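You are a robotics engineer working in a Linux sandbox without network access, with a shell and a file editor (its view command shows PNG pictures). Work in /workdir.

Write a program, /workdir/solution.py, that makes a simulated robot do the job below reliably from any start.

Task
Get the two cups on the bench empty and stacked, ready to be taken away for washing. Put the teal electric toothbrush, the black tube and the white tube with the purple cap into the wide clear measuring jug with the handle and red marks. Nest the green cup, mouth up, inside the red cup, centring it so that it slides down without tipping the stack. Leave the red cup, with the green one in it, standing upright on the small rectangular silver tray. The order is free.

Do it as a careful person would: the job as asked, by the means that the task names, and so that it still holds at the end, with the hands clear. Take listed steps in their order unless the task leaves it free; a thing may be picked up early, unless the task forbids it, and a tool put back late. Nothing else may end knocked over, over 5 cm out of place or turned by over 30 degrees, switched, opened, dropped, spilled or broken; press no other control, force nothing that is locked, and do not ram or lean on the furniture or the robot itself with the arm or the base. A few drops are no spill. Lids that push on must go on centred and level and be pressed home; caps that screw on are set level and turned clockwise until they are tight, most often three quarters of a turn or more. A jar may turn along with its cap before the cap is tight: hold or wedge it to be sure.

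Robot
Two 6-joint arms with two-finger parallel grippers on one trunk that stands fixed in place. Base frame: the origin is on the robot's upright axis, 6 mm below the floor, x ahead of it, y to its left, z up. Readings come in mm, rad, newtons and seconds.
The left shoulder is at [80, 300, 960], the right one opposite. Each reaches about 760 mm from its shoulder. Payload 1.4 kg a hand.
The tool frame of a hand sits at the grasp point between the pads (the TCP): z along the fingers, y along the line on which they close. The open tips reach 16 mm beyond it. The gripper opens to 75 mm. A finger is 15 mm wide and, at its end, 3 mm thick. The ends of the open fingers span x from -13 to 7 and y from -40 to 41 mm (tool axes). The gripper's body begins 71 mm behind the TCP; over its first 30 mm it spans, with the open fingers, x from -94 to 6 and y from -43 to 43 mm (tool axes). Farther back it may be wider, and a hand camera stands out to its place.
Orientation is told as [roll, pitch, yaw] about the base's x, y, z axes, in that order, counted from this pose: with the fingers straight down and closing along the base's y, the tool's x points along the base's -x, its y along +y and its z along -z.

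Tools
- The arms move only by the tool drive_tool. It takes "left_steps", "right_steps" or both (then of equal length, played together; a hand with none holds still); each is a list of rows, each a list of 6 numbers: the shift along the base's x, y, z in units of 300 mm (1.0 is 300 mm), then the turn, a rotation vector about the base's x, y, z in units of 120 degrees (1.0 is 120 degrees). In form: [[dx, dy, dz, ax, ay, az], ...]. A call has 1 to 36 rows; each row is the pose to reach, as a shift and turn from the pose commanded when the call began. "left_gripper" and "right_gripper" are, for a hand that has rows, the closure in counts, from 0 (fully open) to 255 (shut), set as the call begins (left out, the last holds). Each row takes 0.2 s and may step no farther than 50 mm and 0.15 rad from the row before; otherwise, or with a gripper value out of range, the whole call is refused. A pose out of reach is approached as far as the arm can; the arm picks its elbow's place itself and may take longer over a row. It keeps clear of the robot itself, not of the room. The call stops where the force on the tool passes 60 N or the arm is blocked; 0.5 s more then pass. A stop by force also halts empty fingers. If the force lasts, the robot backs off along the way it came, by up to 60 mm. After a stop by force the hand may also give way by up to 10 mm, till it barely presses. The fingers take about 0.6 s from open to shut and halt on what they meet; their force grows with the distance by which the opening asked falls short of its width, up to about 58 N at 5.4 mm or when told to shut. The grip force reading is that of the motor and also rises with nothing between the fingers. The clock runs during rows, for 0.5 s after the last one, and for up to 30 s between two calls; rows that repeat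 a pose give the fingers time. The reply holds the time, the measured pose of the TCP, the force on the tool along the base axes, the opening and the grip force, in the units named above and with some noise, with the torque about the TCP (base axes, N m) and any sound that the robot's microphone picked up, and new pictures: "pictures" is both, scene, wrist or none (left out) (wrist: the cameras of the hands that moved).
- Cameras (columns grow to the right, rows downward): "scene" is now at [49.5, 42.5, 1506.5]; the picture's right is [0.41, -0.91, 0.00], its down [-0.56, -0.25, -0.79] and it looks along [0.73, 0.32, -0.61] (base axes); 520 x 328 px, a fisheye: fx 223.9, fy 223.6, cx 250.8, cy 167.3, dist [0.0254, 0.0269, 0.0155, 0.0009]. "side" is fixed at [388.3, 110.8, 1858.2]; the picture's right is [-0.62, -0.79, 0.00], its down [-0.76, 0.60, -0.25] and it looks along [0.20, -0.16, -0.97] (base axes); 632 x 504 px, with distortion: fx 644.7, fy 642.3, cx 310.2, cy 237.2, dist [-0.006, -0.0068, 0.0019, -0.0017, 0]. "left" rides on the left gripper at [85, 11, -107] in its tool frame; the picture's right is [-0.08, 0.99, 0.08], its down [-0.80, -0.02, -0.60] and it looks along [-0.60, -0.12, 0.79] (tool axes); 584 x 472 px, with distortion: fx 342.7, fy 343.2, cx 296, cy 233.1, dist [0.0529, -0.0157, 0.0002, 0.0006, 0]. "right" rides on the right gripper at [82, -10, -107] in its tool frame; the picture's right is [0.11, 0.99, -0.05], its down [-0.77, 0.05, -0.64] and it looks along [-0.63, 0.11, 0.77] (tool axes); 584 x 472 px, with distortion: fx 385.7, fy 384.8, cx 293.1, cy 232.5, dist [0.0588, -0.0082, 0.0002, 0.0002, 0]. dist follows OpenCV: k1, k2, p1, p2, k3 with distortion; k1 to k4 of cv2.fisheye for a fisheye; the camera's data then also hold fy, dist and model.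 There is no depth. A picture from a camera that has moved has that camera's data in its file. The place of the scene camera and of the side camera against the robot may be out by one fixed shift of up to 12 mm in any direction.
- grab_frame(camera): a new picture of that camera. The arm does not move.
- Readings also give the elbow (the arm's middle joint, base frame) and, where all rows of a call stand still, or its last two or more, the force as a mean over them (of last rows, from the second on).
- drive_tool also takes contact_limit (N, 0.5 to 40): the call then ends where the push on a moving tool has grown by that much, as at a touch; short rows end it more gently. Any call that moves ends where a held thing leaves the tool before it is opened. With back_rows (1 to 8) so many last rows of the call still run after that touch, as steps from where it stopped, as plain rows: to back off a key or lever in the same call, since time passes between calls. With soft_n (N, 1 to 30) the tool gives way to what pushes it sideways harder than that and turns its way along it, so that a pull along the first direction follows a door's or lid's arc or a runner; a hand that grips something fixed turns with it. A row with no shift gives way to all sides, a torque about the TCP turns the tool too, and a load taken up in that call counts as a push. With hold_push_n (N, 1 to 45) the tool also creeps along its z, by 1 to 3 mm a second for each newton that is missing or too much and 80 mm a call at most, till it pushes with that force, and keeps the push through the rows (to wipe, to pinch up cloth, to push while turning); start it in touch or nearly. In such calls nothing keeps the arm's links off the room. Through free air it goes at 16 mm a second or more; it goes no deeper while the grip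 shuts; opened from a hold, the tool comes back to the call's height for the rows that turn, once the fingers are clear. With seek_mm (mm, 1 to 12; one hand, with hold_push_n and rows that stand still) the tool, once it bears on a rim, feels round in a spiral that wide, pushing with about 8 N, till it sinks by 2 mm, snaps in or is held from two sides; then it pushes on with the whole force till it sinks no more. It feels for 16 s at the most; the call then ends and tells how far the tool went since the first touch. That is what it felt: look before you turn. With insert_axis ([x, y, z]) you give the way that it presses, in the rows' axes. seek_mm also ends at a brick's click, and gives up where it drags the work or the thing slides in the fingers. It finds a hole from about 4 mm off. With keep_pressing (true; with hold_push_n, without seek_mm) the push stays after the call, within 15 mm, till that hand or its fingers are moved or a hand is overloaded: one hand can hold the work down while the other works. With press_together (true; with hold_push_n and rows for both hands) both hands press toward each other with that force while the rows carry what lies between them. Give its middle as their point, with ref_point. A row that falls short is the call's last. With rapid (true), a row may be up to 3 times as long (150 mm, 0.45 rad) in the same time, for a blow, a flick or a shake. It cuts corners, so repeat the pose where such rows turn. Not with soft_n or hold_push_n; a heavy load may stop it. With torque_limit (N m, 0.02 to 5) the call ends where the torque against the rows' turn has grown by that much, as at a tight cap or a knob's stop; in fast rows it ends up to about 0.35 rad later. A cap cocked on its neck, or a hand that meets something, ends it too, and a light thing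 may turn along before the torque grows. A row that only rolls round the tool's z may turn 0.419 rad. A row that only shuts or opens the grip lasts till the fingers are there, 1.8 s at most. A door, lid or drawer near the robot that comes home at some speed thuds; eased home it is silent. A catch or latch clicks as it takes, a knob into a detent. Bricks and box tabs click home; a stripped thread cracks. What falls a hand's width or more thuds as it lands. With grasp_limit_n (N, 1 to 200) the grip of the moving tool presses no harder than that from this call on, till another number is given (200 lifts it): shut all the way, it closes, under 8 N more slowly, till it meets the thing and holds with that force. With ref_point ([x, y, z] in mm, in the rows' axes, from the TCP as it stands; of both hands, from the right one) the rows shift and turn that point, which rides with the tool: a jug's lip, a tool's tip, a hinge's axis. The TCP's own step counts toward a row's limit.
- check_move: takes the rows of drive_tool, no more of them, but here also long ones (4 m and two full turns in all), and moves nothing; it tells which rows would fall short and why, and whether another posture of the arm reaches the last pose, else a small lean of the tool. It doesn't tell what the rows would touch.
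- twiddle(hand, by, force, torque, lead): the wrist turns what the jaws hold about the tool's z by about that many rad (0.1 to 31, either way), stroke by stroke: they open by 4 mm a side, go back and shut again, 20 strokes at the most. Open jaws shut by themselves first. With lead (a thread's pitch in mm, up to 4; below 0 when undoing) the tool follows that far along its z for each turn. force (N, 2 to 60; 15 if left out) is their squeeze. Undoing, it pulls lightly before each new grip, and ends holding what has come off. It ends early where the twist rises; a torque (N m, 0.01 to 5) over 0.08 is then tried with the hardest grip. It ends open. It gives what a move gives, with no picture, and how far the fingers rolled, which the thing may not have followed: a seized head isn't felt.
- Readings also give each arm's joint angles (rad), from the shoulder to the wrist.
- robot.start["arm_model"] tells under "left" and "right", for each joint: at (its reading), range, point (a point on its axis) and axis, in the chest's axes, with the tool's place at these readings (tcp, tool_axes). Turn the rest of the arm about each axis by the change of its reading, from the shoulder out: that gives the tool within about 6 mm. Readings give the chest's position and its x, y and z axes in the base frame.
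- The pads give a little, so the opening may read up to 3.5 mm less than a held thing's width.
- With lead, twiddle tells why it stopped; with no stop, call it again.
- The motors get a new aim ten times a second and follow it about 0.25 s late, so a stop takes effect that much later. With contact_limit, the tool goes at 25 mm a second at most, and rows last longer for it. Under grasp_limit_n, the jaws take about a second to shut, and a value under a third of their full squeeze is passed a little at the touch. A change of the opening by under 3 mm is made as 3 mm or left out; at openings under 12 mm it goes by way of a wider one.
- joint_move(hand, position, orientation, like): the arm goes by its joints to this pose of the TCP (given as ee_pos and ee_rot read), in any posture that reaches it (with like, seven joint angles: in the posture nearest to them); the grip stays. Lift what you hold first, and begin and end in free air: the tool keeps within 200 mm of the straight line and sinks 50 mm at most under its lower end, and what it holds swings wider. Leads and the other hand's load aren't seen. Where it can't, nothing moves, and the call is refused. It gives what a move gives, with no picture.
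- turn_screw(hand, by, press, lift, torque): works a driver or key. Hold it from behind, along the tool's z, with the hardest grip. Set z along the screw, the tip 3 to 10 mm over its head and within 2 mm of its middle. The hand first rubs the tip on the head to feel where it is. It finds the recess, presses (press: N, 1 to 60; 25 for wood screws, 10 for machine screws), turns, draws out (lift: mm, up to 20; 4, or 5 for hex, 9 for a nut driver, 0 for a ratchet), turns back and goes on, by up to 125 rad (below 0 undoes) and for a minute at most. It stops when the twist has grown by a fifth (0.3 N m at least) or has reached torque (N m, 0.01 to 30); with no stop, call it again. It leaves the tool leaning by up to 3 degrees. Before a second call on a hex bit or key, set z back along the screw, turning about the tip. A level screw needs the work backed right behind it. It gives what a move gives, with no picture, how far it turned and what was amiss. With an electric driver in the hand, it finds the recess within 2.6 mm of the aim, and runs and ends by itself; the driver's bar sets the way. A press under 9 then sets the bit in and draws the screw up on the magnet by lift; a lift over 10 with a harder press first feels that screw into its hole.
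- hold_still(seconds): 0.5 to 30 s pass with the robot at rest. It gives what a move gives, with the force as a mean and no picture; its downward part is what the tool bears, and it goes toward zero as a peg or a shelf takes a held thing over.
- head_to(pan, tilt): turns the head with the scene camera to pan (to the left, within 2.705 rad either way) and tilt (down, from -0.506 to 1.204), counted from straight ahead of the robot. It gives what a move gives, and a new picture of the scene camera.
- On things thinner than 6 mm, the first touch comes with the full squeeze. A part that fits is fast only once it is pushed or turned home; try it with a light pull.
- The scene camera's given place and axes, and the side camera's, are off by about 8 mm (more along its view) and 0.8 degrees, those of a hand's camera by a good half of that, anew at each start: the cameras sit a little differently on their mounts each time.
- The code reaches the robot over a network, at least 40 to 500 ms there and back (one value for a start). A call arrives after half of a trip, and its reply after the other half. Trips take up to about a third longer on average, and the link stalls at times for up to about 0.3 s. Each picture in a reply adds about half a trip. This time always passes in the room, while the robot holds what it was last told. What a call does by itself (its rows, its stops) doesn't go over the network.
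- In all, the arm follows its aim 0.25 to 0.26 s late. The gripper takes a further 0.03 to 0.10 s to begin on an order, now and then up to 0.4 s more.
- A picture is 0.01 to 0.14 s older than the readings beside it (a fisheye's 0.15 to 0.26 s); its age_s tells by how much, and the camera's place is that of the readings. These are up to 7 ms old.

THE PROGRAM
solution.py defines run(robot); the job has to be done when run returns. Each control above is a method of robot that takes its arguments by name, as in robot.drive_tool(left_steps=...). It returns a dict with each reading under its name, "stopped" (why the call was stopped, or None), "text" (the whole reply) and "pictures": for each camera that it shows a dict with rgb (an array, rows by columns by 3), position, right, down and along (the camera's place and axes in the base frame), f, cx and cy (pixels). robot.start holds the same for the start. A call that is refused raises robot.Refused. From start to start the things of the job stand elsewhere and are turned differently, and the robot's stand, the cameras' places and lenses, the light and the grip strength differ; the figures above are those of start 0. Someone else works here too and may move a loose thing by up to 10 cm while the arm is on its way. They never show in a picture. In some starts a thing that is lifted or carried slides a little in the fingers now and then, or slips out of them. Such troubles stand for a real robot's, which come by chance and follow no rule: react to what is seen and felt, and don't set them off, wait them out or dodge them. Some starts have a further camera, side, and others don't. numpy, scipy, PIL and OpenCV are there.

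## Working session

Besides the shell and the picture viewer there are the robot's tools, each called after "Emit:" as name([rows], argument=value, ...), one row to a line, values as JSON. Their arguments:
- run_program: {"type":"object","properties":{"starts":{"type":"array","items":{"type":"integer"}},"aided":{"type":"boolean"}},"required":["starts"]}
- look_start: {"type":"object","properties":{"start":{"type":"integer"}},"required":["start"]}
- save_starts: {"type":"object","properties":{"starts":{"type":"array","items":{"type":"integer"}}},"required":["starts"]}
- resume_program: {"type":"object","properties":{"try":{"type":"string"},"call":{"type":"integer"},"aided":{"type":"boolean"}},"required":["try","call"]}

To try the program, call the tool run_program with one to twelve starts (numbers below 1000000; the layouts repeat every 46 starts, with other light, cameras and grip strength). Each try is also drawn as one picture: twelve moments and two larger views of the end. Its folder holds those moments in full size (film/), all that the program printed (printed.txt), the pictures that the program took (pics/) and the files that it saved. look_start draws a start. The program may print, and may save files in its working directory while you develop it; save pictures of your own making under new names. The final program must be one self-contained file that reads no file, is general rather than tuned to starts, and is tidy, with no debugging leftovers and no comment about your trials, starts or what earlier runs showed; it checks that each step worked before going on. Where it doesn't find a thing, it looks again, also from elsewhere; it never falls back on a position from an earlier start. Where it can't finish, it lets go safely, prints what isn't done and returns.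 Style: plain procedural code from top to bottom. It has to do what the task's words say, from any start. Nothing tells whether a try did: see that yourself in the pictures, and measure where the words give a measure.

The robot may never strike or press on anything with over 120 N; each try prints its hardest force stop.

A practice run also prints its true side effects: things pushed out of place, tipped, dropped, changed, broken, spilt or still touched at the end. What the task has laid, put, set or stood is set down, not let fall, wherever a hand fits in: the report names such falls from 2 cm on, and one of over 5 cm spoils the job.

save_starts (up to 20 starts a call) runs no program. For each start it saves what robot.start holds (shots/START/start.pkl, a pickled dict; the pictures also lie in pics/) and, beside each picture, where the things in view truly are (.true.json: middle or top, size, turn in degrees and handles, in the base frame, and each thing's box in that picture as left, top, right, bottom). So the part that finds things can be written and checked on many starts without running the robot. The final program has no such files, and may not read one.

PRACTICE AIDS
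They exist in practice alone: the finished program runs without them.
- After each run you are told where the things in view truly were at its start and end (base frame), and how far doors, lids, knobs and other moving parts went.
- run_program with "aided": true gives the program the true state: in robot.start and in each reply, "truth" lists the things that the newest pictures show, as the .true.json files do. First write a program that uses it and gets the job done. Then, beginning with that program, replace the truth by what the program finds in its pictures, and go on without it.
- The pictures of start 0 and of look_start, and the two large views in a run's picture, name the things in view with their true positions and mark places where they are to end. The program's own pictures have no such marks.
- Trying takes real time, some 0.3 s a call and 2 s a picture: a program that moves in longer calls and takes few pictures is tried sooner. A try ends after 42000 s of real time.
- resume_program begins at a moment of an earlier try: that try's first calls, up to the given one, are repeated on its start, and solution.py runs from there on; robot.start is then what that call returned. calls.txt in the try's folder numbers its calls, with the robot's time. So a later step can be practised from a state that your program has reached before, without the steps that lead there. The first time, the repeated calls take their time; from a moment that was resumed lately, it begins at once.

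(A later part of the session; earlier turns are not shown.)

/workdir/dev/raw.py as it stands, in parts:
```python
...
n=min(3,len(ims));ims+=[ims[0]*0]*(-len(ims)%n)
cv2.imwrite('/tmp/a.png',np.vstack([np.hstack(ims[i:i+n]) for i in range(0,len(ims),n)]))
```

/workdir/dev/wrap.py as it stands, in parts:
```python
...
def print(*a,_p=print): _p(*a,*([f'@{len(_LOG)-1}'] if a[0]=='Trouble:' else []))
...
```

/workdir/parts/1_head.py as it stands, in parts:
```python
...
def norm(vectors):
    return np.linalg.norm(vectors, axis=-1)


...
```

Emit:
run_program(starts=[36,37,38,39,40,41,42,43,44,45])

```text
start 36: the program ran to its end; ended at 850 s after 325 calls; force stops 0; side effects: none; picture: runs/056_start36/film.png
truly, at the start (base frame, mm): electric toothbrush middle [501.0, 61.0, 926.0], turned 77.0 degrees; measuring jug middle [553.0, -277.0, 890.0], turned -124.0 degrees; face wash tube middle [642.0, 9.0, 918.0], turned 94.0 degrees; hair gel tube middle [489.0, -86.0, 880.0], turned -27.0 degrees; rinse mug middle [501.0, 61.0, 860.0], turned 77.0 degrees; red cup middle [642.0, 9.0, 865.0], turned 94.0 degrees; jewellery tray middle [666.0, 167.0, 826.0], turned -116.0 degrees; gold bangle middle [580.0, 328.0, 823.0], turned 91.0 degrees; silver locket middle [579.0, 407.0, 824.0], turned 91.0 degrees; polish drawer middle [595.0, 325.0, 696.0], slid to 0.0 (shut 0.0, open 240.0); wide middle drawer middle [601.0, -178.0, 714.0], slid to 0.0 (shut 0.0, open 240.0); toothbrush head middle [508.0, 59.0, 1023.0], turned to 0.0 degrees (shut 0.0, open 360.0); lipstick cap middle [753.0, -296.0, 869.0], turned -89.0 degrees; lipstick middle [753.0, -296.0, 851.0], turned -89.0 degrees; water beaker middle [775.0, 344.0, 883.0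], turned 91.0 degrees; red nail tips middle [779.0, -370.0, 831.0], turned -89.0 degrees
truly, at the end (base frame, mm): electric toothbrush middle [548.0, -235.0, 925.0], turned 36.0 degrees; measuring jug middle [552.0, -276.0, 890.0], turned -124.0 degrees; face wash tube middle [540.0, -278.0, 917.0], turned 128.0 degrees; hair gel tube middle [578.0, -264.0, 884.0], turned -87.0 degrees; rinse mug middle [664.0, 169.0, 869.0], turned 134.0 degrees; red cup middle [664.0, 169.0, 869.0], turned 135.0 degrees; jewellery tray middle [666.0, 167.0, 826.0], turned -116.0 degrees; toothbrush head middle [553.0, -241.0, 1022.0], turned to -0.0 degrees (shut 0.0, open 360.0); gold bangle middle [580.0, 328.0, 823.0], turned 91.0 degrees; silver locket middle [579.0, 407.0, 824.0], turned 91.0 degrees; lipstick cap middle [753.0, -296.0, 869.0], turned -89.0 degrees
truly, parts that move: polish drawer slides from 0 (shut) to 240 (open) mm: 0 at the start, 0 to 0 on the way, 0 at the end; wide middle drawer slides from 0 (shut) to 240 (open) mm: 0 at the start, 0 to 0 on the way, 0 at the end; toothbrush head turns from 0 (shut) to 360 (open) degrees: 0 at the start, 0 to 0 on the way, -0 at the end; toothbrush button slides from 0 (shut) to 3 (open) mm: -0 at the start, -0 to -0 on the way, -0 at the end; hair dryer switch turns from 0 (shut) to 50 (open) degrees: -0 at the start, -0 to -0 on the way, -0 at the end; roller heater switch turns from 0 (shut) to 50 (open) degrees: -0 at the start, -0 to -0 on the way, -0 at the end; wax heat dial turns from 0 (shut) to 140 (open) degrees: 0 at the start, 0 to 0 on the way, 0 at the end; cleaner start button slides from 0 (shut) to 3 (open) mm: -0 at the start, -0 to -0 on the way, -0 at the end
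Done.

start 37: the program ran to its end; ended at 1218 s after 427 calls; force stops 0; side effects: none; picture: runs/056_start37/film.png
truly, at the start (base frame, mm): electric toothbrush middle [530.0, 114.0, 931.0], turned 89.0 degrees; measuring jug middle [567.0, -115.0, 895.0], turned 17.0 degrees; face wash tube middle [633.0, 109.0, 923.0], turned 94.0 degrees; hair gel tube middle [499.0, 36.0, 885.0], turned -167.0 degrees; rinse mug middle [530.0, 114.0, 865.0], turned 89.0 degrees; red cup middle [633.0, 109.0, 870.0], turned 94.0 degrees; jewellery tray middle [552.0, 273.0, 831.0], turned -87.0 degrees; gold bangle middle [574.0, 459.0, 828.0], turned 93.0 degrees; toothbrush head middle [538.0, 114.0, 1028.0], turned to 0.0 degrees (shut 0.0, open 360.0); silver locket middle [571.0, 539.0, 829.0], turned 93.0 degrees; polish drawer middle [590.0, 457.0, 701.0], slid to 0.0 (shut 0.0, open 240.0); wide middle drawer middle [612.0, -45.0, 719.0], slid to 0.0 (shut 0.0, open 240.0); roller drawer middle [637.0, -547.0, 701.0], slid to 0.0 (shut 0.0, open 240.0); lipstick cap middle [768.0, -157.0, 874.0], turned -87.0 degrees; water beaker middle [770.0, 440.0, 888.0], turned 93.0 degrees; lipstick middle [768.0, -157.0, 856.0], turned -87.0 degrees
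truly, at the end (base frame, mm): electric toothbrush middle [533.0, -99.0, 930.0], turned 36.0 degrees; measuring jug middle [567.0, -115.0, 895.0], turned 17.0 degrees; face wash tube middle [542.0, -136.0, 922.0], turned 176.0 degrees; hair gel tube middle [569.0, -111.0, 889.0], turned 107.0 degrees; rinse mug middle [550.0, 266.0, 874.0], turned 111.0 degrees; red cup middle [550.0, 266.0, 874.0], turned 148.0 degrees; jewellery tray middle [552.0, 273.0, 831.0], turned -87.0 degrees; toothbrush head middle [537.0, -105.0, 1027.0], turned to -0.0 degrees (shut 0.0, open 360.0); gold bangle middle [574.0, 459.0, 828.0], turned 93.0 degrees; silver locket middle [571.0, 539.0, 829.0], turned 93.0 degrees
truly, parts that move: toothbrush head turns from 0 (shut) to 360 (open) degrees: 0 at the start, 0 to 0 on the way, -0 at the end; polish drawer slides from 0 (shut) to 240 (open) mm: 0 at the start, 0 to 0 on the way, 0 at the end; wide middle drawer slides from 0 (shut) to 240 (open) mm: 0 at the start, 0 to 0 on the way, 0 at the end; roller drawer slides from 0 (shut) to 240 (open) mm: 0 at the start, 0 to 0 on the way, 0 at the end; toothbrush button slides from 0 (shut) to 3 (open) mm: -0 at the start, -0 to -0 on the way, -0 at the end; hair dryer switch turns from 0 (shut) to 50 (open) degrees: -0 at the start, -0 to -0 on the way, -0 at the end; wax heat dial turns from 0 (shut) to 140 (open) degrees: 0 at the start, 0 to 0 on the way, 0 at the end
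Trouble: not seen where expected: red cup
Trouble: not seen where expected: tray
Done.

start 38: the program ran to its end; ended at 968 s after 374 calls; force stops 0; side effects: none; picture: runs/056_start38/film.png
truly, at the start (base frame, mm): electric toothbrush middle [506.0, -32.0, 931.0], turned 94.0 degrees; measuring jug middle [540.0, -306.0, 895.0], turned -161.0 degrees; face wash tube middle [621.0, -48.0, 922.0], turned 102.0 degrees; hair gel tube middle [625.0, -134.0, 885.0], turned -146.0 degrees; rinse mug middle [506.0, -32.0, 865.0], turned 94.0 degrees; red cup middle [621.0, -48.0, 870.0], turned 102.0 degrees; jewellery tray middle [558.0, 169.0, 830.0], turned 14.0 degrees; gold bangle middle [592.0, 343.0, 827.0], turned 89.0 degrees; silver locket middle [593.0, 423.0, 828.0], turned 89.0 degrees; polish drawer middle [607.0, 340.0, 701.0], slid to 0.0 (shut 0.0, open 240.0); wide middle drawer middle [597.0, -162.0, 719.0], slid to 0.0 (shut 0.0, open 240.0); toothbrush head middle [513.0, -32.0, 1027.0], turned to 0.0 degrees (shut 0.0, open 360.0); brush drawer middle [572.0, 341.0, 551.0], slid to 35.5 (shut 0.0, open 240.0); water beaker middle [785.0, 258.0, 887.0], turned 89.0 degrees; eye pencil middle [541.0, 275.0, 519.0], turned -93.0 degrees; eye pencil middle [544.0, 251.0, 518.0], turned -92.0 degrees
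truly, at the end (base frame, mm): electric toothbrush middle [545.0, -271.0, 930.0], turned 60.0 degrees; measuring jug middle [540.0, -306.0, 895.0], turned -161.0 degrees; face wash tube middle [535.0, -321.0, 921.0], turned 120.0 degrees; hair gel tube middle [574.0, -298.0, 889.0], turned 92.0 degrees; rinse mug middle [559.0, 169.0, 874.0], turned 120.0 degrees; red cup middle [559.0, 169.0, 874.0], turned 123.0 degrees; jewellery tray middle [558.0, 169.0, 830.0], turned 14.0 degrees; toothbrush head middle [552.0, -274.0, 1026.0], turned to 0.0 degrees (shut 0.0, open 360.0); toothbrush button middle [561.0, -280.0, 921.0], slid to -0.0 (shut 0.0, open 3.0); gold bangle middle [592.0, 343.0, 827.0], turned 89.0 degrees; silver locket middle [593.0, 423.0, 828.0], turned 89.0 degrees; lipstick cap middle [729.0, -262.0, 874.0], turned -61.0 degrees; lipstick middle [729.0, -262.0, 856.0], turned -61.0 degrees
truly, parts that move: polish drawer slides from 0 (shut) to 240 (open) mm: 0 at the start, 0 to 0 on the way, 0 at the end; wide middle drawer slides from 0 (shut) to 240 (open) mm: 0 at the start, 0 to 0 on the way, 0 at the end; toothbrush head turns from 0 (shut) to 360 (open) degrees: 0 at the start, 0 to 0 on the way, 0 at the end; brush drawer slides from 0 (shut) to 240 (open) mm: 35.5 at the start, 35.5 to 35.5 on the way, 35.5 at the end; toothbrush button slides from 0 (shut) to 3 (open) mm: -0 at the start, -0 to -0 on the way, -0 at the end; wax heat dial turns from 0 (shut) to 140 (open) degrees: 0 at the start, 0 to 0 on the way, 0 at the end; hair dryer switch turns from 0 (shut) to 50 (open) degrees: -0 at the start, -0 to -0 on the way, -0 at the end; roller heater switch turns from 0 (shut) to 50 (open) degrees: -0 at the start, -0 to -0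 on the way, -0 at the end
Done.

start 39: the program ran to its end; ended at 1122 s after 412 calls; force stops 0; side effects: none; picture: runs/056_start39/film.png
truly, at the start (base frame, mm): electric toothbrush middle [539.0, 67.0, 928.0], turned 99.0 degrees; measuring jug middle [692.0, -74.0, 892.0], turned 175.0 degrees; face wash tube middle [690.0, 86.0, 920.0], turned 75.0 degrees; hair gel tube middle [541.0, -162.0, 882.0], turned 38.0 degrees; rinse mug middle [539.0, 68.0, 863.0], turned 99.0 degrees; red cup middle [690.0, 86.0, 868.0], turned 75.0 degrees; jewellery tray middle [579.0, 222.0, 828.0], turned 39.0 degrees; gold bangle middle [596.0, 399.0, 825.0], turned 94.0 degrees; silver locket middle [590.0, 478.0, 826.0], turned 94.0 degrees; polish drawer middle [611.0, 397.0, 698.0], slid to 0.0 (shut 0.0, open 240.0); toothbrush head middle [547.0, 69.0, 1025.0], turned to 0.0 degrees (shut 0.0, open 360.0); wide middle drawer middle [645.0, -104.0, 716.0], slid to 0.0 (shut 0.0, open 240.0); brush drawer middle [581.0, 395.0, 548.0], slid to 29.6 (shut 0.0, open 240.0); water beaker middle [792.0, 381.0, 885.0], turned 94.0 degrees; eye pencil middle [556.0, 327.0, 516.0], turned -88.0 degrees; eye pencil middle [562.0, 303.0, 516.0], turned -87.0 degrees
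truly, at the end (base frame, mm): electric toothbrush middle [677.0, -62.0, 927.0], turned 61.0 degrees; measuring jug middle [692.0, -74.0, 892.0], turned 175.0 degrees; face wash tube middle [706.0, -92.0, 919.0], turned 25.0 degrees; hair gel tube middle [709.0, -47.0, 886.0], turned 110.0 degrees; rinse mug middle [579.0, 222.0, 872.0], turned 109.0 degrees; red cup middle [579.0, 223.0, 872.0], turned 71.0 degrees; jewellery tray middle [579.0, 222.0, 828.0], turned 39.0 degrees; gold bangle middle [596.0, 399.0, 825.0], turned 94.0 degrees; silver locket middle [590.0, 478.0, 826.0], turned 94.0 degrees; toothbrush head middle [684.0, -66.0, 1024.0], turned to 0.0 degrees (shut 0.0, open 360.0); toothbrush button middle [693.0, -71.0, 919.0], slid to -0.0 (shut 0.0, open 3.0)
truly, parts that move: polish drawer slides from 0 (shut) to 240 (open) mm: 0 at the start, 0 to 0 on the way, 0 at the end; toothbrush head turns from 0 (shut) to 360 (open) degrees: 0 at the start, 0 to 0 on the way, 0 at the end; wide middle drawer slides from 0 (shut) to 240 (open) mm: 0 at the start, 0 to 0 on the way, 0 at the end; brush drawer slides from 0 (shut) to 240 (open) mm: 29.6 at the start, 29.6 to 29.6 on the way, 29.6 at the end; toothbrush button slides from 0 (shut) to 3 (open) mm: -0 at the start, -0 to -0 on the way, -0 at the end; hair dryer switch turns from 0 (shut) to 50 (open) degrees: -0 at the start, -0 to -0 on the way, -0 at the end; wax heat dial turns from 0 (shut) to 140 (open) degrees: 0 at the start, 0 to 0 on the way, 0 at the end; cleaner start button slides from 0 (shut) to 3 (open) mm: -0 at the start, -0 to -0 on the way, -0 at the end
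Trouble: not seen where expected: white tube
Done.

start 40: the program ran to its end; ended at 1020 s after 338 calls; force stops 0; side effects: none; picture: runs/056_start40/film.png
truly, at the start (base frame, mm): electric toothbrush middle [503.0, 66.0, 929.0], turned 86.0 degrees; measuring jug middle [638.0, -187.0, 893.0], turned -75.0 degrees; face wash tube middle [635.0, 43.0, 920.0], turned 90.0 degrees; hair gel tube middle [488.0, -155.0, 883.0], turned 11.0 degrees; rinse mug middle [503.0, 66.0, 863.0], turned 86.0 degrees; red cup middle [635.0, 43.0, 868.0], turned 90.0 degrees; jewellery tray middle [581.0, 229.0, 828.0], turned 20.0 degrees; gold bangle middle [573.0, 417.0, 825.0], turned 92.0 degrees; silver locket middle [570.0, 496.0, 826.0], turned 92.0 degrees; polish drawer middle [588.0, 414.0, 698.0], slid to 0.0 (shut 0.0, open 240.0); toothbrush head middle [511.0, 66.0, 1025.0], turned to 0.0 degrees (shut 0.0, open 360.0); wide middle drawer middle [575.0, -89.0, 717.0], slid to 26.2 (shut 0.0, open 240.0); lipstick cap middle [734.0, -186.0, 871.0], turned -87.0 degrees; lipstick middle [734.0, -186.0, 854.0], turned -87.0 degrees; water beaker middle [769.0, 368.0, 885.0], turned 92.0 degrees; red nail tips middle [782.0, -278.0, 834.0], turned -88.0 degrees
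truly, at the end (base frame, mm): electric toothbrush middle [621.0, -198.0, 928.0], turned 122.0 degrees; measuring jug middle [637.0, -187.0, 893.0], turned -75.0 degrees; face wash tube middle [656.0, -187.0, 919.0], turned 87.0 degrees; hair gel tube middle [637.0, -150.0, 888.0], turned -44.0 degrees; rinse mug middle [577.0, 225.0, 872.0], turned 101.0 degrees; red cup middle [577.0, 225.0, 872.0], turned 138.0 degrees; jewellery tray middle [581.0, 229.0, 828.0], turned 20.0 degrees; toothbrush head middle [628.0, -194.0, 1024.0], turned to 0.0 degrees (shut 0.0, open 360.0); gold bangle middle [573.0, 417.0, 825.0], turned 92.0 degrees; silver locket middle [570.0, 496.0, 826.0], turned 92.0 degrees; lipstick cap middle [734.0, -186.0, 871.0], turned -87.0 degrees
truly, parts that move: polish drawer slides from 0 (shut) to 240 (open) mm: 0 at the start, 0 to 0 on the way, 0 at the end; toothbrush head turns from 0 (shut) to 360 (open) degrees: 0 at the start, 0 to 0 on the way, 0 at the end; wide middle drawer slides from 0 (shut) to 240 (open) mm: 26.2 at the start, 26.2 to 26.2 on the way, 26.2 at the end; roller drawer slides from 0 (shut) to 240 (open) mm: 0 at the start, 0 to 0 on the way, 0 at the end; toothbrush button slides from 0 (shut) to 3 (open) mm: -0 at the start, -0 to -0 on the way, -0 at the end; hair dryer switch turns from 0 (shut) to 50 (open) degrees: -0 at the start, -0 to -0 on the way, -0 at the end; wax heat dial turns from 0 (shut) to 140 (open) degrees: 0 at the start, 0 to 0 on the way, 0 at the end
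Trouble: the white tube slipped out of the fingers
Done.

start 41: the program ran to its end; ended at 1000 s after 368 calls; force stops 0; side effects: none; picture: runs/056_start41/film.png
truly, at the start (base frame, mm): electric toothbrush middle [569.0, -90.0, 920.0], turned 70.0 degrees; measuring jug middle [648.0, -298.0, 884.0], turned -96.0 degrees; face wash tube middle [678.0, -128.0, 911.0], turned 84.0 degrees; hair gel tube middle [472.0, -205.0, 874.0], turned -105.0 degrees; rinse mug middle [569.0, -90.0, 854.0], turned 70.0 degrees; red cup middle [678.0, -128.0, 859.0], turned 84.0 degrees; jewellery tray middle [624.0, 61.0, 819.0], turned -103.0 degrees; gold bangle middle [633.0, 302.0, 816.0], turned 84.0 degrees; silver locket middle [642.0, 381.0, 817.0], turned 84.0 degrees; wide middle drawer middle [591.0, -202.0, 708.0], slid to 0.0 (shut 0.0, open 240.0); toothbrush head middle [577.0, -93.0, 1016.0], turned to 0.0 degrees (shut 0.0, open 360.0); polish drawer middle [648.0, 298.0, 690.0], slid to 0.0 (shut 0.0, open 240.0); lipstick cap middle [734.0, -361.0, 863.0], turned -130.0 degrees; lipstick middle [734.0, -361.0, 845.0], turned -130.0 degrees; wax tin middle [803.0, -293.0, 844.0], turned -116.0 degrees; red nail tips middle [768.0, -465.0, 825.0], turned -51.0 degrees
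truly, at the end (base frame, mm): electric toothbrush middle [636.0, -257.0, 919.0], turned 46.0 degrees; measuring jug middle [648.0, -298.0, 884.0], turned -96.0 degrees; face wash tube middle [631.0, -303.0, 910.0], turned 132.0 degrees; hair gel tube middle [663.0, -283.0, 878.0], turned -91.0 degrees; rinse mug middle [622.0, 41.0, 863.0], turned 93.0 degrees; red cup middle [623.0, 40.0, 863.0], turned 94.0 degrees; jewellery tray middle [624.0, 61.0, 819.0], turned -103.0 degrees; toothbrush head middle [641.0, -262.0, 1015.0], turned to 0.0 degrees (shut 0.0, open 360.0); gold bangle middle [633.0, 302.0, 816.0], turned 84.0 degrees; silver locket middle [642.0, 381.0, 817.0], turned 84.0 degrees; lipstick cap middle [734.0, -361.0, 863.0], turned -130.0 degrees; wide middle drawer middle [591.0, -202.0, 708.0], slid to 0.0 (shut 0.0, open 240.0)
truly, parts that move: wide middle drawer slides from 0 (shut) to 240 (open) mm: 0 at the start, 0 to 0 on the way, 0 at the end; toothbrush head turns from 0 (shut) to 360 (open) degrees: 0 at the start, 0 to 0 on the way, 0 at the end; polish drawer slides from 0 (shut) to 240 (open) mm: 0 at the start, 0 to 0 on the way, 0 at the end; extractor timer turns from 0 (shut) to 180 (open) degrees: 0 at the start, 0 to 0 on the way, 0 at the end; toothbrush button slides from 0 (shut) to 3 (open) mm: -0 at the start, -0 to -0 on the way, -0 at the end; hair dryer switch turns from 0 (shut) to 50 (open) degrees: -0 at the start, -0 to -0 on the way, -0 at the end; wax heat dial turns from 0 (shut) to 140 (open) degrees: 0 at the start, 0 to 0 on the way, 0 at the end; roller heater switch turns from 0 (shut) to 50 (open) degrees: -0 at the start, -0 to -0 on the way, -0 at the end
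Trouble: the green cup slipped out of the fingers
Done.

start 42: the program ran to its end; ended at 1458 s after 558 calls; force stops 0; side effects: none; picture: runs/056_start42/film.png
truly, at the start (base frame, mm): electric toothbrush middle [522.0, 117.0, 933.0], turned 79.0 degrees; measuring jug middle [599.0, -164.0, 897.0], turned 46.0 degrees; face wash tube middle [659.0, 41.0, 925.0], turned 87.0 degrees; hair gel tube middle [512.0, -21.0, 887.0], turned 10.0 degrees; rinse mug middle [522.0, 117.0, 868.0], turned 79.0 degrees; red cup middle [659.0, 41.0, 873.0], turned 87.0 degrees; jewellery tray middle [648.0, 176.0, 833.0], turned -176.0 degrees; gold bangle middle [617.0, 377.0, 830.0], turned 86.0 degrees; toothbrush head middle [529.0, 115.0, 1030.0], turned to 0.0 degrees (shut 0.0, open 360.0); silver locket middle [622.0, 457.0, 831.0], turned 86.0 degrees; polish drawer middle [632.0, 373.0, 703.0], slid to 0.0 (shut 0.0, open 240.0); wide middle drawer middle [595.0, -128.0, 721.0], slid to 0.0 (shut 0.0, open 240.0); lipstick cap middle [737.0, -258.0, 876.0], turned -94.0 degrees; lipstick middle [737.0, -258.0, 858.0], turned -94.0 degrees; red nail tips middle [757.0, -335.0, 838.0], turned -94.0 degrees; plum nail tips middle [747.0, -474.0, 838.0], turned -94.0 degrees
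truly, at the end (base frame, mm): electric toothbrush middle [613.0, -227.0, 932.0], turned 32.0 degrees; measuring jug middle [645.0, -235.0, 897.0], turned 45.0 degrees; face wash tube middle [618.0, -266.0, 924.0], turned 153.0 degrees; hair gel tube middle [649.0, -238.0, 891.0], turned -70.0 degrees; rinse mug middle [649.0, 174.0, 877.0], turned 49.0 degrees; red cup middle [649.0, 173.0, 877.0], turned 47.0 degrees; jewellery tray middle [648.0, 177.0, 833.0], turned -176.0 degrees; toothbrush head middle [617.0, -233.0, 1029.0], turned to 0.0 degrees (shut 0.0, open 360.0); toothbrush button middle [622.0, -242.0, 924.0], slid to -0.0 (shut 0.0, open 3.0); gold bangle middle [617.0, 377.0, 830.0], turned 86.0 degrees; silver locket middle [622.0, 457.0, 831.0], turned 86.0 degrees; lipstick cap middle [737.0, -258.0, 876.0], turned -94.0 degrees; lipstick middle [737.0, -258.0, 858.0], turned -94.0 degrees
truly, parts that move: toothbrush head turns from 0 (shut) to 360 (open) degrees: 0 at the start, 0 to 0 on the way, 0 at the end; polish drawer slides from 0 (shut) to 240 (open) mm: 0 at the start, 0 to 0 on the way, 0 at the end; wide middle drawer slides from 0 (shut) to 240 (open) mm: 0 at the start, 0 to 0 on the way, 0 at the end; toothbrush button slides from 0 (shut) to 3 (open) mm: -0 at the start, -0 to -0 on the way, -0 at the end; roller drawer slides from 0 (shut) to 240 (open) mm: 0 at the start, 0 to 0 on the way, 0 at the end; hair dryer switch turns from 0 (shut) to 50 (open) degrees: -0 at the start, -0 to -0 on the way, -0 at the end; wax heat dial turns from 0 (shut) to 140 (open) degrees: 0 at the start, 0 to 0 on the way, 0 at the end; roller heater switch turns from 0 (shut) to 50 (open) degrees: -0 at the start, -0 to -0 on the way,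 -0 at the end
Trouble: not seen where expected: jug
Trouble: the black tube slipped out of the fingers
Trouble: the black tube slipped out of the fingers
Trouble: the red cup slipped out of the fingers
Trouble: the red cup slipped out of the fingers
Trouble: the red cup slipped out of the fingers
Trouble: the green cup slipped out of the fingers
Done.

start 43: the program ran to its end; ended at 1123 s after 385 calls; force stops 0; side effects: none; picture: runs/056_start43/film.png
truly, at the start (base frame, mm): electric toothbrush middle [521.0, 6.0, 925.0], turned 91.0 degrees; measuring jug middle [667.0, -152.0, 889.0], turned 97.0 degrees; face wash tube middle [692.0, 13.0, 917.0], turned 82.0 degrees; hair gel tube middle [513.0, -179.0, 879.0], turned -120.0 degrees; rinse mug middle [521.0, 6.0, 859.0], turned 91.0 degrees; red cup middle [692.0, 13.0, 864.0], turned 82.0 degrees; jewellery tray middle [604.0, 152.0, 825.0], turned 128.0 degrees; gold bangle middle [564.0, 412.0, 822.0], turned 93.0 degrees; silver locket middle [560.0, 491.0, 823.0], turned 93.0 degrees; polish drawer middle [579.0, 410.0, 695.0], slid to 0.0 (shut 0.0, open 240.0); wide middle drawer middle [602.0, -92.0, 713.0], slid to 0.0 (shut 0.0, open 240.0); toothbrush head middle [529.0, 6.0, 1022.0], turned to 0.0 degrees (shut 0.0, open 360.0); water beaker middle [799.0, 313.0, 882.0], turned 93.0 degrees; brush drawer middle [579.0, 410.0, 545.0], slid to 0.0 (shut 0.0, open 240.0); roller drawer middle [627.0, -594.0, 695.0], slid to 0.0 (shut 0.0, open 240.0); plum nail tips middle [794.0, -418.0, 830.0], turned -87.0 degrees
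truly, at the end (base frame, mm): electric toothbrush middle [655.0, -143.0, 924.0], turned 75.0 degrees; measuring jug middle [669.0, -156.0, 889.0], turned 92.0 degrees; face wash tube middle [656.0, -190.0, 916.0], turned 127.0 degrees; hair gel tube middle [687.0, -166.0, 883.0], turned -84.0 degrees; rinse mug middle [604.0, 151.0, 868.0], turned 98.0 degrees; red cup middle [604.0, 151.0, 868.0], turned 98.0 degrees; jewellery tray middle [604.0, 152.0, 825.0], turned 128.0 degrees; toothbrush head middle [662.0, -145.0, 1021.0], turned to 0.0 degrees (shut 0.0, open 360.0); gold bangle middle [564.0, 412.0, 822.0], turned 93.0 degrees; silver locket middle [560.0, 491.0, 823.0], turned 93.0 degrees
truly, parts that move: polish drawer slides from 0 (shut) to 240 (open) mm: 0 at the start, 0 to 0 on the way, 0 at the end; wide middle drawer slides from 0 (shut) to 240 (open) mm: 0 at the start, 0 to 0 on the way, 0 at the end; toothbrush head turns from 0 (shut) to 360 (open) degrees: 0 at the start, 0 to 0 on the way, 0 at the end; brush drawer slides from 0 (shut) to 240 (open) mm: 0 at the start, 0 to 0 on the way, 0 at the end; roller drawer slides from 0 (shut) to 240 (open) mm: 0 at the start, 0 to 0 on the way, 0 at the end; toothbrush button slides from 0 (shut) to 3 (open) mm: -0 at the start, -0 to -0 on the way, -0 at the end; hair dryer switch turns from 0 (shut) to 50 (open) degrees: -0 at the start, -0 to -0 on the way, -0 at the end; wax heat dial turns from 0 (shut) to 140 (open) degrees: 0 at the start, 0 to 0 on the way, 0 at the end
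Done.

start 44: the program ran to its end; ended at 999 s after 375 calls; force stops 0; side effects: none; picture: runs/056_start44/film.png
truly, at the start (base frame, mm): electric toothbrush middle [524.0, -81.0, 933.0], turned 100.0 degrees; measuring jug middle [577.0, -399.0, 897.0], turned -67.0 degrees; face wash tube middle [621.0, -104.0, 925.0], turned 89.0 degrees; hair gel tube middle [602.0, -181.0, 887.0], turned 30.0 degrees; rinse mug middle [524.0, -81.0, 867.0], turned 100.0 degrees; red cup middle [621.0, -104.0, 872.0], turned 89.0 degrees; jewellery tray middle [541.0, 172.0, 833.0], turned -74.0 degrees; gold bangle middle [628.0, 355.0, 830.0], turned 85.0 degrees; silver locket middle [635.0, 434.0, 831.0], turned 85.0 degrees; lipstick cap middle [690.0, -288.0, 876.0], turned -108.0 degrees; toothbrush head middle [532.0, -80.0, 1030.0], turned to 0.0 degrees (shut 0.0, open 360.0); lipstick middle [690.0, -288.0, 858.0], turned -108.0 degrees; wide middle drawer middle [594.0, -150.0, 721.0], slid to 0.0 (shut 0.0, open 240.0); polish drawer middle [643.0, 350.0, 703.0], slid to 0.0 (shut 0.0, open 240.0); wax tin middle [727.0, -209.0, 858.0], turned -153.0 degrees; brush drawer middle [600.0, 355.0, 553.0], slid to 43.2 (shut 0.0, open 240.0)
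truly, at the end (base frame, mm): electric toothbrush middle [564.0, -358.0, 932.0], turned 63.0 degrees; measuring jug middle [577.0, -399.0, 897.0], turned -67.0 degrees; face wash tube middle [550.0, -393.0, 924.0], turned 123.0 degrees; hair gel tube middle [586.0, -386.0, 891.0], turned -98.0 degrees; rinse mug middle [541.0, 170.0, 876.0], turned 122.0 degrees; red cup middle [541.0, 170.0, 876.0], turned 83.0 degrees; jewellery tray middle [541.0, 172.0, 833.0], turned -74.0 degrees; toothbrush head middle [571.0, -361.0, 1029.0], turned to 0.0 degrees (shut 0.0, open 360.0); gold bangle middle [628.0, 355.0, 830.0], turned 85.0 degrees; lipstick cap middle [690.0, -288.0, 876.0], turned -108.0 degrees; silver locket middle [635.0, 434.0, 831.0], turned 85.0 degrees; lipstick middle [690.0, -288.0, 858.0], turned -108.0 degrees; wax tin middle [727.0, -209.0, 858.0], turned -153.0 degrees; wide middle drawer middle [594.0, -150.0, 721.0], slid to 0.0 (shut 0.0, open 240.0)
truly, parts that move: toothbrush head turns from 0 (shut) to 360 (open) degrees: 0 at the start, 0 to 0 on the way, 0 at the end; wide middle drawer slides from 0 (shut) to 240 (open) mm: 0 at the start, 0 to 0 on the way, 0 at the end; polish drawer slides from 0 (shut) to 240 (open) mm: 0 at the start, 0 to 0 on the way, 0 at the end; brush drawer slides from 0 (shut) to 240 (open) mm: 43.2 at the start, 43.2 to 43.2 on the way, 43.2 at the end; roller drawer slides from 0 (shut) to 240 (open) mm: -0 at the start, -0 to -0 on the way, -0 at the end; toothbrush button slides from 0 (shut) to 3 (open) mm: -0 at the start, -0 to -0 on the way, -0 at the end; wax heat dial turns from 0 (shut) to 140 (open) degrees: 0 at the start, 0 to 0 on the way, 0 at the end; hair dryer switch turns from 0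 (shut) to 50 (open) degrees: -0 at the start, -0 to -0 on the way, -0 at the end
Done.

start 45: the program ran to its end; ended at 1129 s after 440 calls; force stops 0; side effects: none; picture: runs/056_start45/film.png
truly, at the start (base frame, mm): electric toothbrush middle [561.0, -38.0, 920.0], turned 89.0 degrees; measuring jug middle [569.0, -259.0, 884.0], turned -177.0 degrees; face wash tube middle [671.0, -74.0, 911.0], turned 92.0 degrees; hair gel tube middle [535.0, -118.0, 874.0], turned 3.0 degrees; rinse mug middle [561.0, -38.0, 854.0], turned 89.0 degrees; red cup middle [671.0, -74.0, 859.0], turned 92.0 degrees; jewellery tray middle [649.0, 186.0, 819.0], turned 132.0 degrees; gold bangle middle [637.0, 417.0, 816.0], turned 88.0 degrees; silver locket middle [640.0, 497.0, 817.0], turned 88.0 degrees; polish drawer middle [652.0, 414.0, 689.0], slid to 0.0 (shut 0.0, open 240.0); toothbrush head middle [568.0, -39.0, 1016.0], turned to 0.0 degrees (shut 0.0, open 360.0); wide middle drawer middle [598.0, -87.0, 708.0], slid to 36.7 (shut 0.0, open 240.0); water beaker middle [827.0, 258.0, 876.0], turned 88.0 degrees; brush drawer middle [652.0, 414.0, 539.0], slid to 0.0 (shut 0.0, open 240.0); roller drawer middle [586.0, -589.0, 689.0], slid to 32.4 (shut 0.0, open 240.0)
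truly, at the end (base frame, mm): electric toothbrush middle [579.0, -227.0, 919.0], turned 69.0 degrees; measuring jug middle [569.0, -259.0, 884.0], turned -177.0 degrees; face wash tube middle [559.0, -264.0, 910.0], turned 96.0 degrees; hair gel tube middle [599.0, -259.0, 878.0], turned -118.0 degrees; rinse mug middle [647.0, 187.0, 863.0], turned 110.0 degrees; red cup middle [647.0, 187.0, 863.0], turned 110.0 degrees; jewellery tray middle [649.0, 186.0, 819.0], turned 132.0 degrees; toothbrush head middle [586.0, -230.0, 1015.0], turned to 0.0 degrees (shut 0.0, open 360.0); gold bangle middle [637.0, 417.0, 816.0], turned 88.0 degrees; silver locket middle [640.0, 497.0, 817.0], turned 88.0 degrees
truly, parts that move: polish drawer slides from 0 (shut) to 240 (open) mm: 0 at the start, 0 to 0 on the way, 0 at the end; toothbrush head turns from 0 (shut) to 360 (open) degrees: 0 at the start, 0 to 0 on the way, 0 at the end; wide middle drawer slides from 0 (shut) to 240 (open) mm: 36.7 at the start, 36.7 to 36.7 on the way, 36.7 at the end; brush drawer slides from 0 (shut) to 240 (open) mm: 0 at the start, 0 to 0 on the way, 0 at the end; roller drawer slides from 0 (shut) to 240 (open) mm: 32.4 at the start, 32.4 to 32.4 on the way, 32.4 at the end; toothbrush button slides from 0 (shut) to 3 (open) mm: -0 at the start, -0 to -0 on the way, -0 at the end; wax heat dial turns from 0 (shut) to 140 (open) degrees: 0 at the start, 0 to 0 on the way, 0 at the end; hair dryer switch turns from 0 (shut) to 50 (open) degrees: -0 at the start, -0 to -0 on the way, -0 at the end
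Trouble: the right arm: out of reach
Done.
```

```bash
cd /workdir && cat > /tmp/q.py <<'E'
import numpy as np,cv2
# start: brush, jug(+yaw), black, white, green, red, tray(+yaw)
E={36:([548,-235,925],[552,-276,890,-124],[540,-278,917],[578,-264,884],[664,169,869],[664,169,869],[666,167,826,-116]),
37:([533,-99,930],[567,-115,895,17],[542,-136,922],[569,-111,889],[550,266,874],[550,266,874],[552,273,831,-87]),
38:([545,-271,930],[540,-306,895,-161],[535,-321,921],[574,-298,889],[559,169,874],[559,169,874],[558,169,830,14]),
39:([677,-62,927],[692,-74,892,175],[706,-92,919],[709,-47,886],[579,222,872],[579,223,872],[579,222,828,39]),
40:([621,-198,928],[637,-187,893,-75],[656,-187,919],[637,-150,888],[577,225,872],[577,225,872],[581,229,828,20]),
41:([636,-257,919],[648,-298,884,-96],[631,-303,910],[663,-283,878],[622,41,863],[623,40,863],[624,61,819,-103]),
42:([613,-227,932],[645,-235,897,45],[618,-266,924],[649,-238,891],[649,174,877],[649,173,877],[648,177,833,-176]),
43:([655,-143,924],[669,-156,889,92],[656,-190,916],[687,-166,883],[604,151,868],[604,151,868],[604,152,825,128]),
44:([564,-358,932],[577,-399,897,-67],[550,-393,924],[586,-386,891],[541,170,876],[541,170,876],[541,172,833,-74]),
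45:([579,-227,919],[569,-259,884,-177],[559,-264,910],[599,-259,878],[647,187,863],[647,187,863],[649,186,819,132])}
for s,(b,j,k,w,g,r,t) in E.items():
    a=np.radians(j[3]);ax=np.array(j[:2])-14*np.array([np.cos(a),np.sin(a)])
    a=np.radians(t[3]);d=np.subtract(r[:2],t[:2])
    print(s,'off jug axis',[round(np.linalg.norm(x[:2]-ax)) for x in(b,k,w)],'z vs jug',[x[2]-j[2] for x in(b,k,w)],'green-red',np.subtract(g,r),'red on tray',round(d@[np.cos(a),np.sin(a)]),round(d@[-np.sin(a),np.cos(a)]),r[2]-t[2])
tiles=[]
for s in E:
    import glob
    im=cv2.imread(sorted(glob.glob(f'runs/056_start{s}/film/*.png'))[-1]);h,w=im.shape[:2]
    c=cv2.resize(im[int(h*.33):int(h*.72),int(w*.33):int(w*.85)],(640,300),interpolation=cv2.INTER_CUBIC)
    cv2.putText(c,str(s),(5,25),0,.9,(0,255,255),2);tiles.append(c)
cv2.imwrite('/tmp/a.png',np.vstack([np.hstack(tiles[i:i+2]) for i in range(0,10,2)]));print(im.shape)
E
python /tmp/q.py
```

```text
36 off jug axis [32, 24, 18] z vs jug [35, 27, -6] green-red [0 0 0] red on tray -1 -3 43
37 off jug axis [29, 21, 17] z vs jug [35, 27, -6] green-red [0 0 0] red on tray 7 -2 43
38 off jug axis [32, 27, 21] z vs jug [35, 26, -6] green-red [0 0 0] red on tray 1 0 44
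39 off jug axis [32, 17, 28] z vs jug [35, 27, -6] green-red [ 0 -1  0] red on tray 1 1 44
40 off jug axis [27, 26, 24] z vs jug [35, 26, -5] green-red [0 0 0] red on tray -5 -2 44
41 off jug axis [30, 26, 14] z vs jug [35, 26, -6] green-red [-1  1  0] red on tray 21 4 44
42 off jug axis [28, 27, 16] z vs jug [35, 27, -6] green-red [0 1 0] red on tray -1 4 44
43 off jug axis [31, 24, 18] z vs jug [35, 27, -6] green-red [0 0 0] red on tray -1 1 43
44 off jug axis [29, 23, 14] z vs jug [35, 27, -6] green-red [0 0 0] red on tray 2 -1 43
45 off jug axis [32, 25, 16] z vs jug [35, 26, -6] green-red [0 0 0] red on tray 2 1 44
(400, 640, 3)
```

View /tmp/a.png

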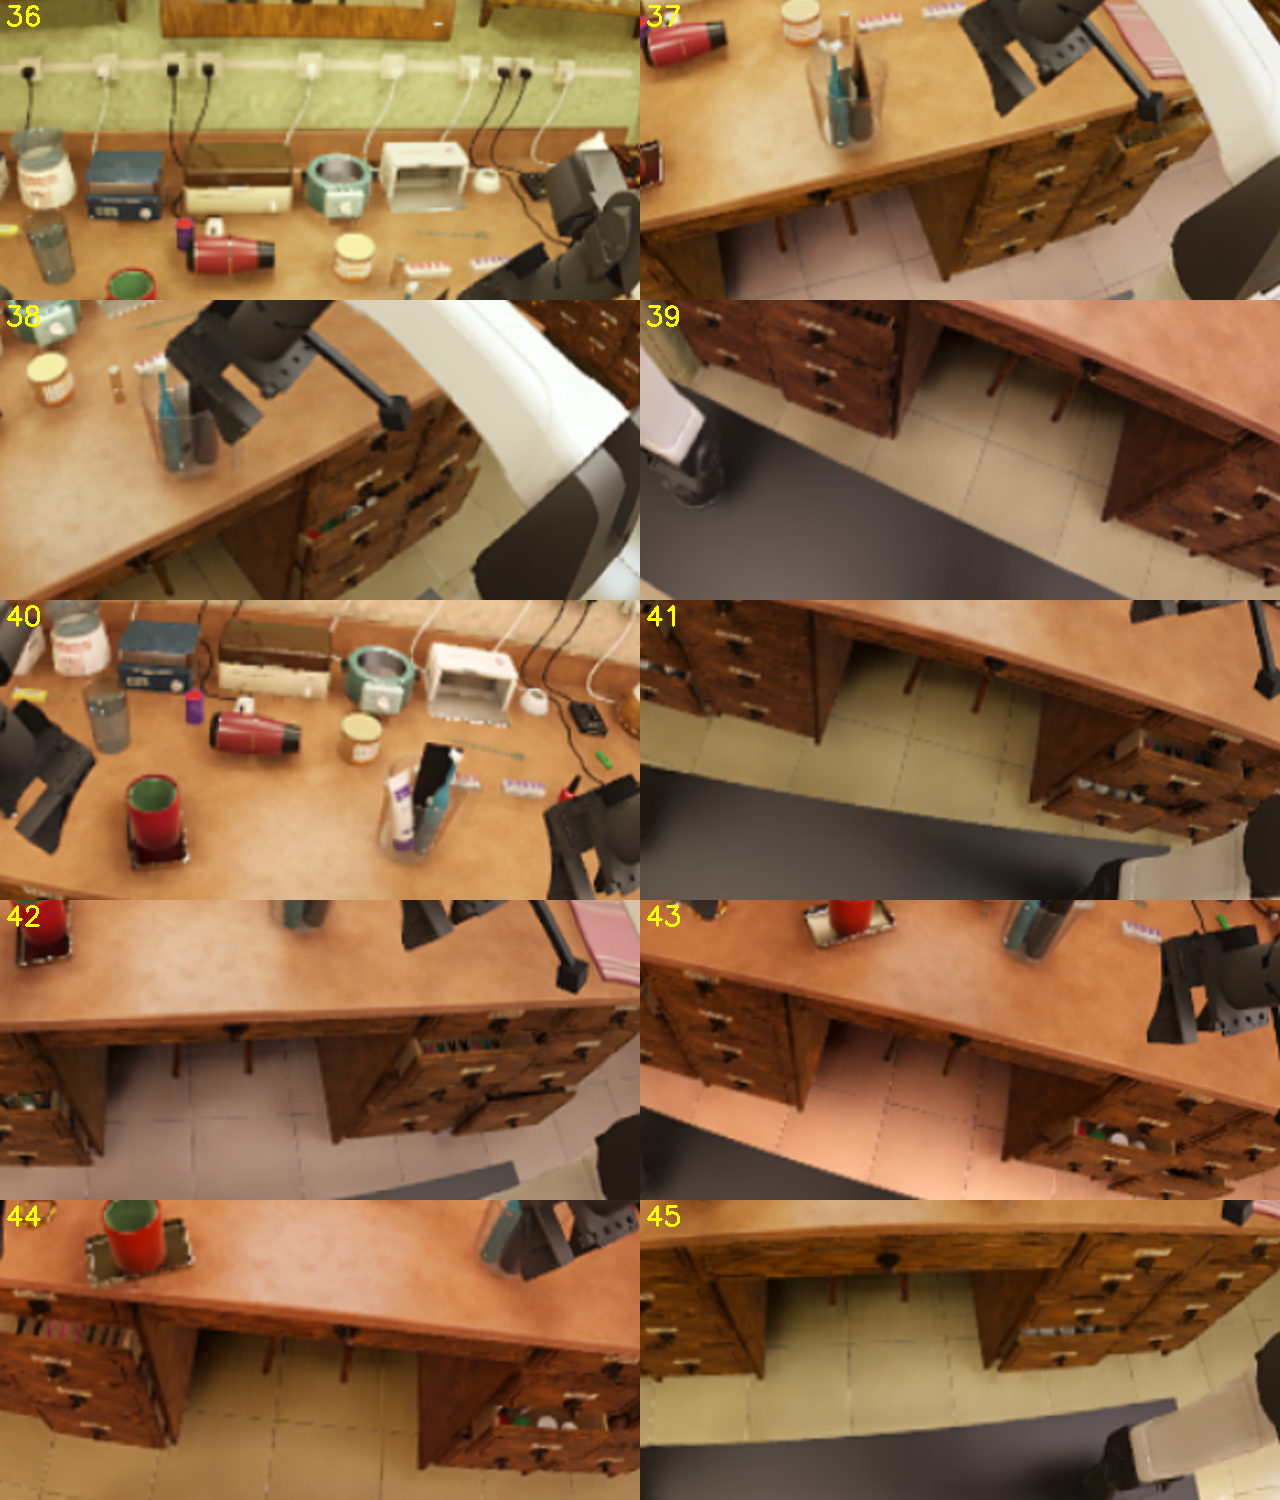

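```bash
cd /workdir && cat > /tmp/q.py <<'E'
import numpy as np,cv2,glob
tiles=[]
for s in range(36,46):
    c=cv2.imread(sorted(glob.glob(f'runs/056_start{s}/film/*.png'))[-1])
    cv2.putText(c,str(s),(5,25),0,.9,(0,255,255),2);tiles.append(cv2.resize(c,(640,400)))
cv2.imwrite('/tmp/a.png',np.vstack([np.hstack(tiles[i:i+2]) for i in range(0,6,2)]))
cv2.imwrite('/tmp/b.png',np.vstack([np.hstack(tiles[i:i+2]) for i in range(6,10,2)]))
E
python /tmp/q.py
```

```text
(no output)
```

View /tmp/a.png

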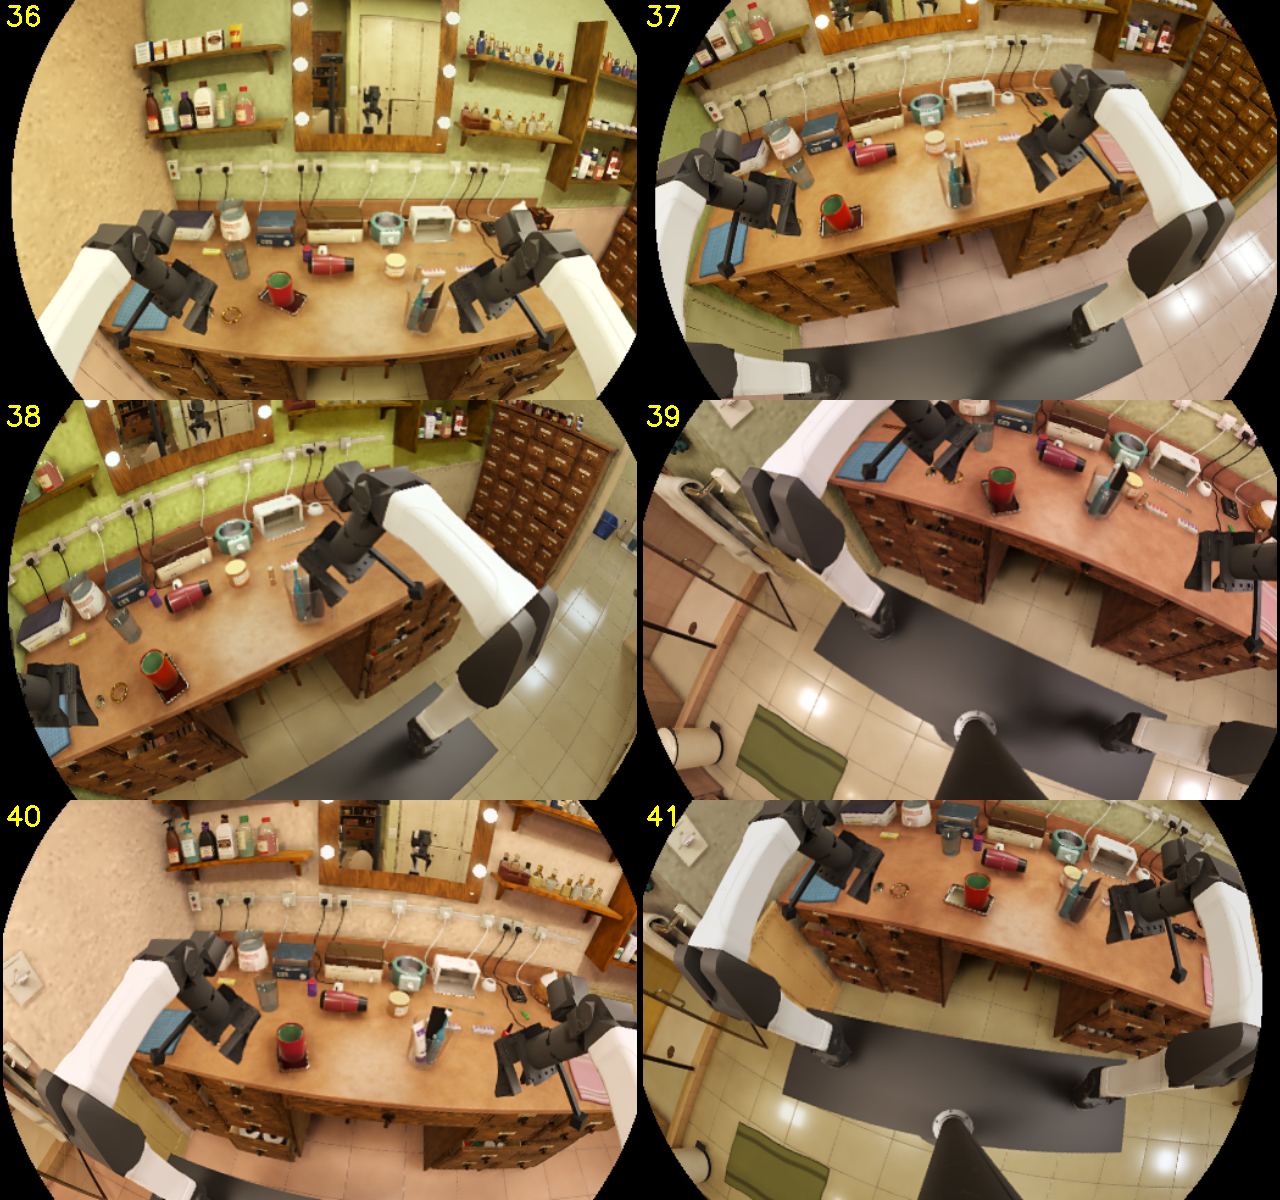

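View /tmp/b.png

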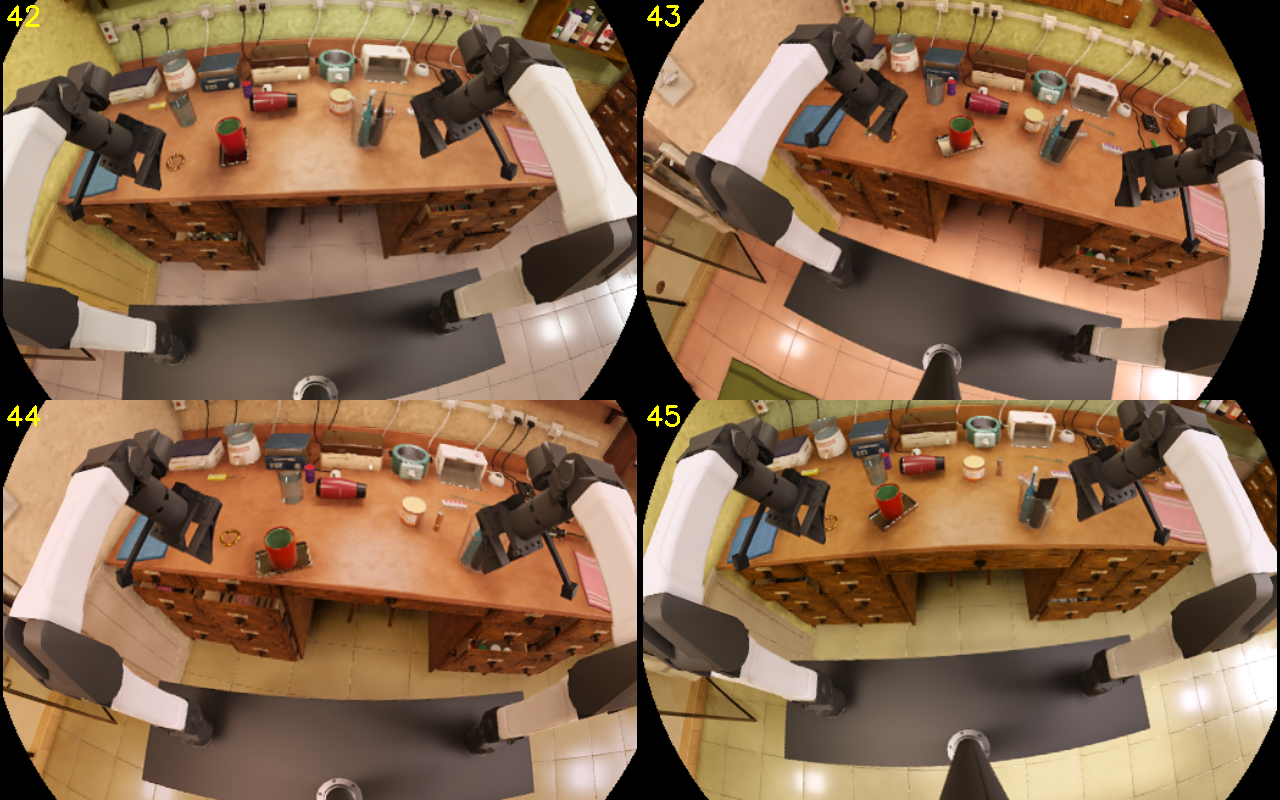

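```bash
cd /workdir && md5sum solution.py dev/final_v1.py runs/056_start45/solution.py && grep -n "print(" solution.py
```

```text
a9314acc70ed560892abfb01de02824c  solution.py
a9314acc70ed560892abfb01de02824c  dev/final_v1.py
a9314acc70ed560892abfb01de02824c  runs/056_start45/solution.py
1643:        print("Trouble:", trouble)
1723:    print("Not done: " + ", ".join(undone) if undone else "Done.")
```

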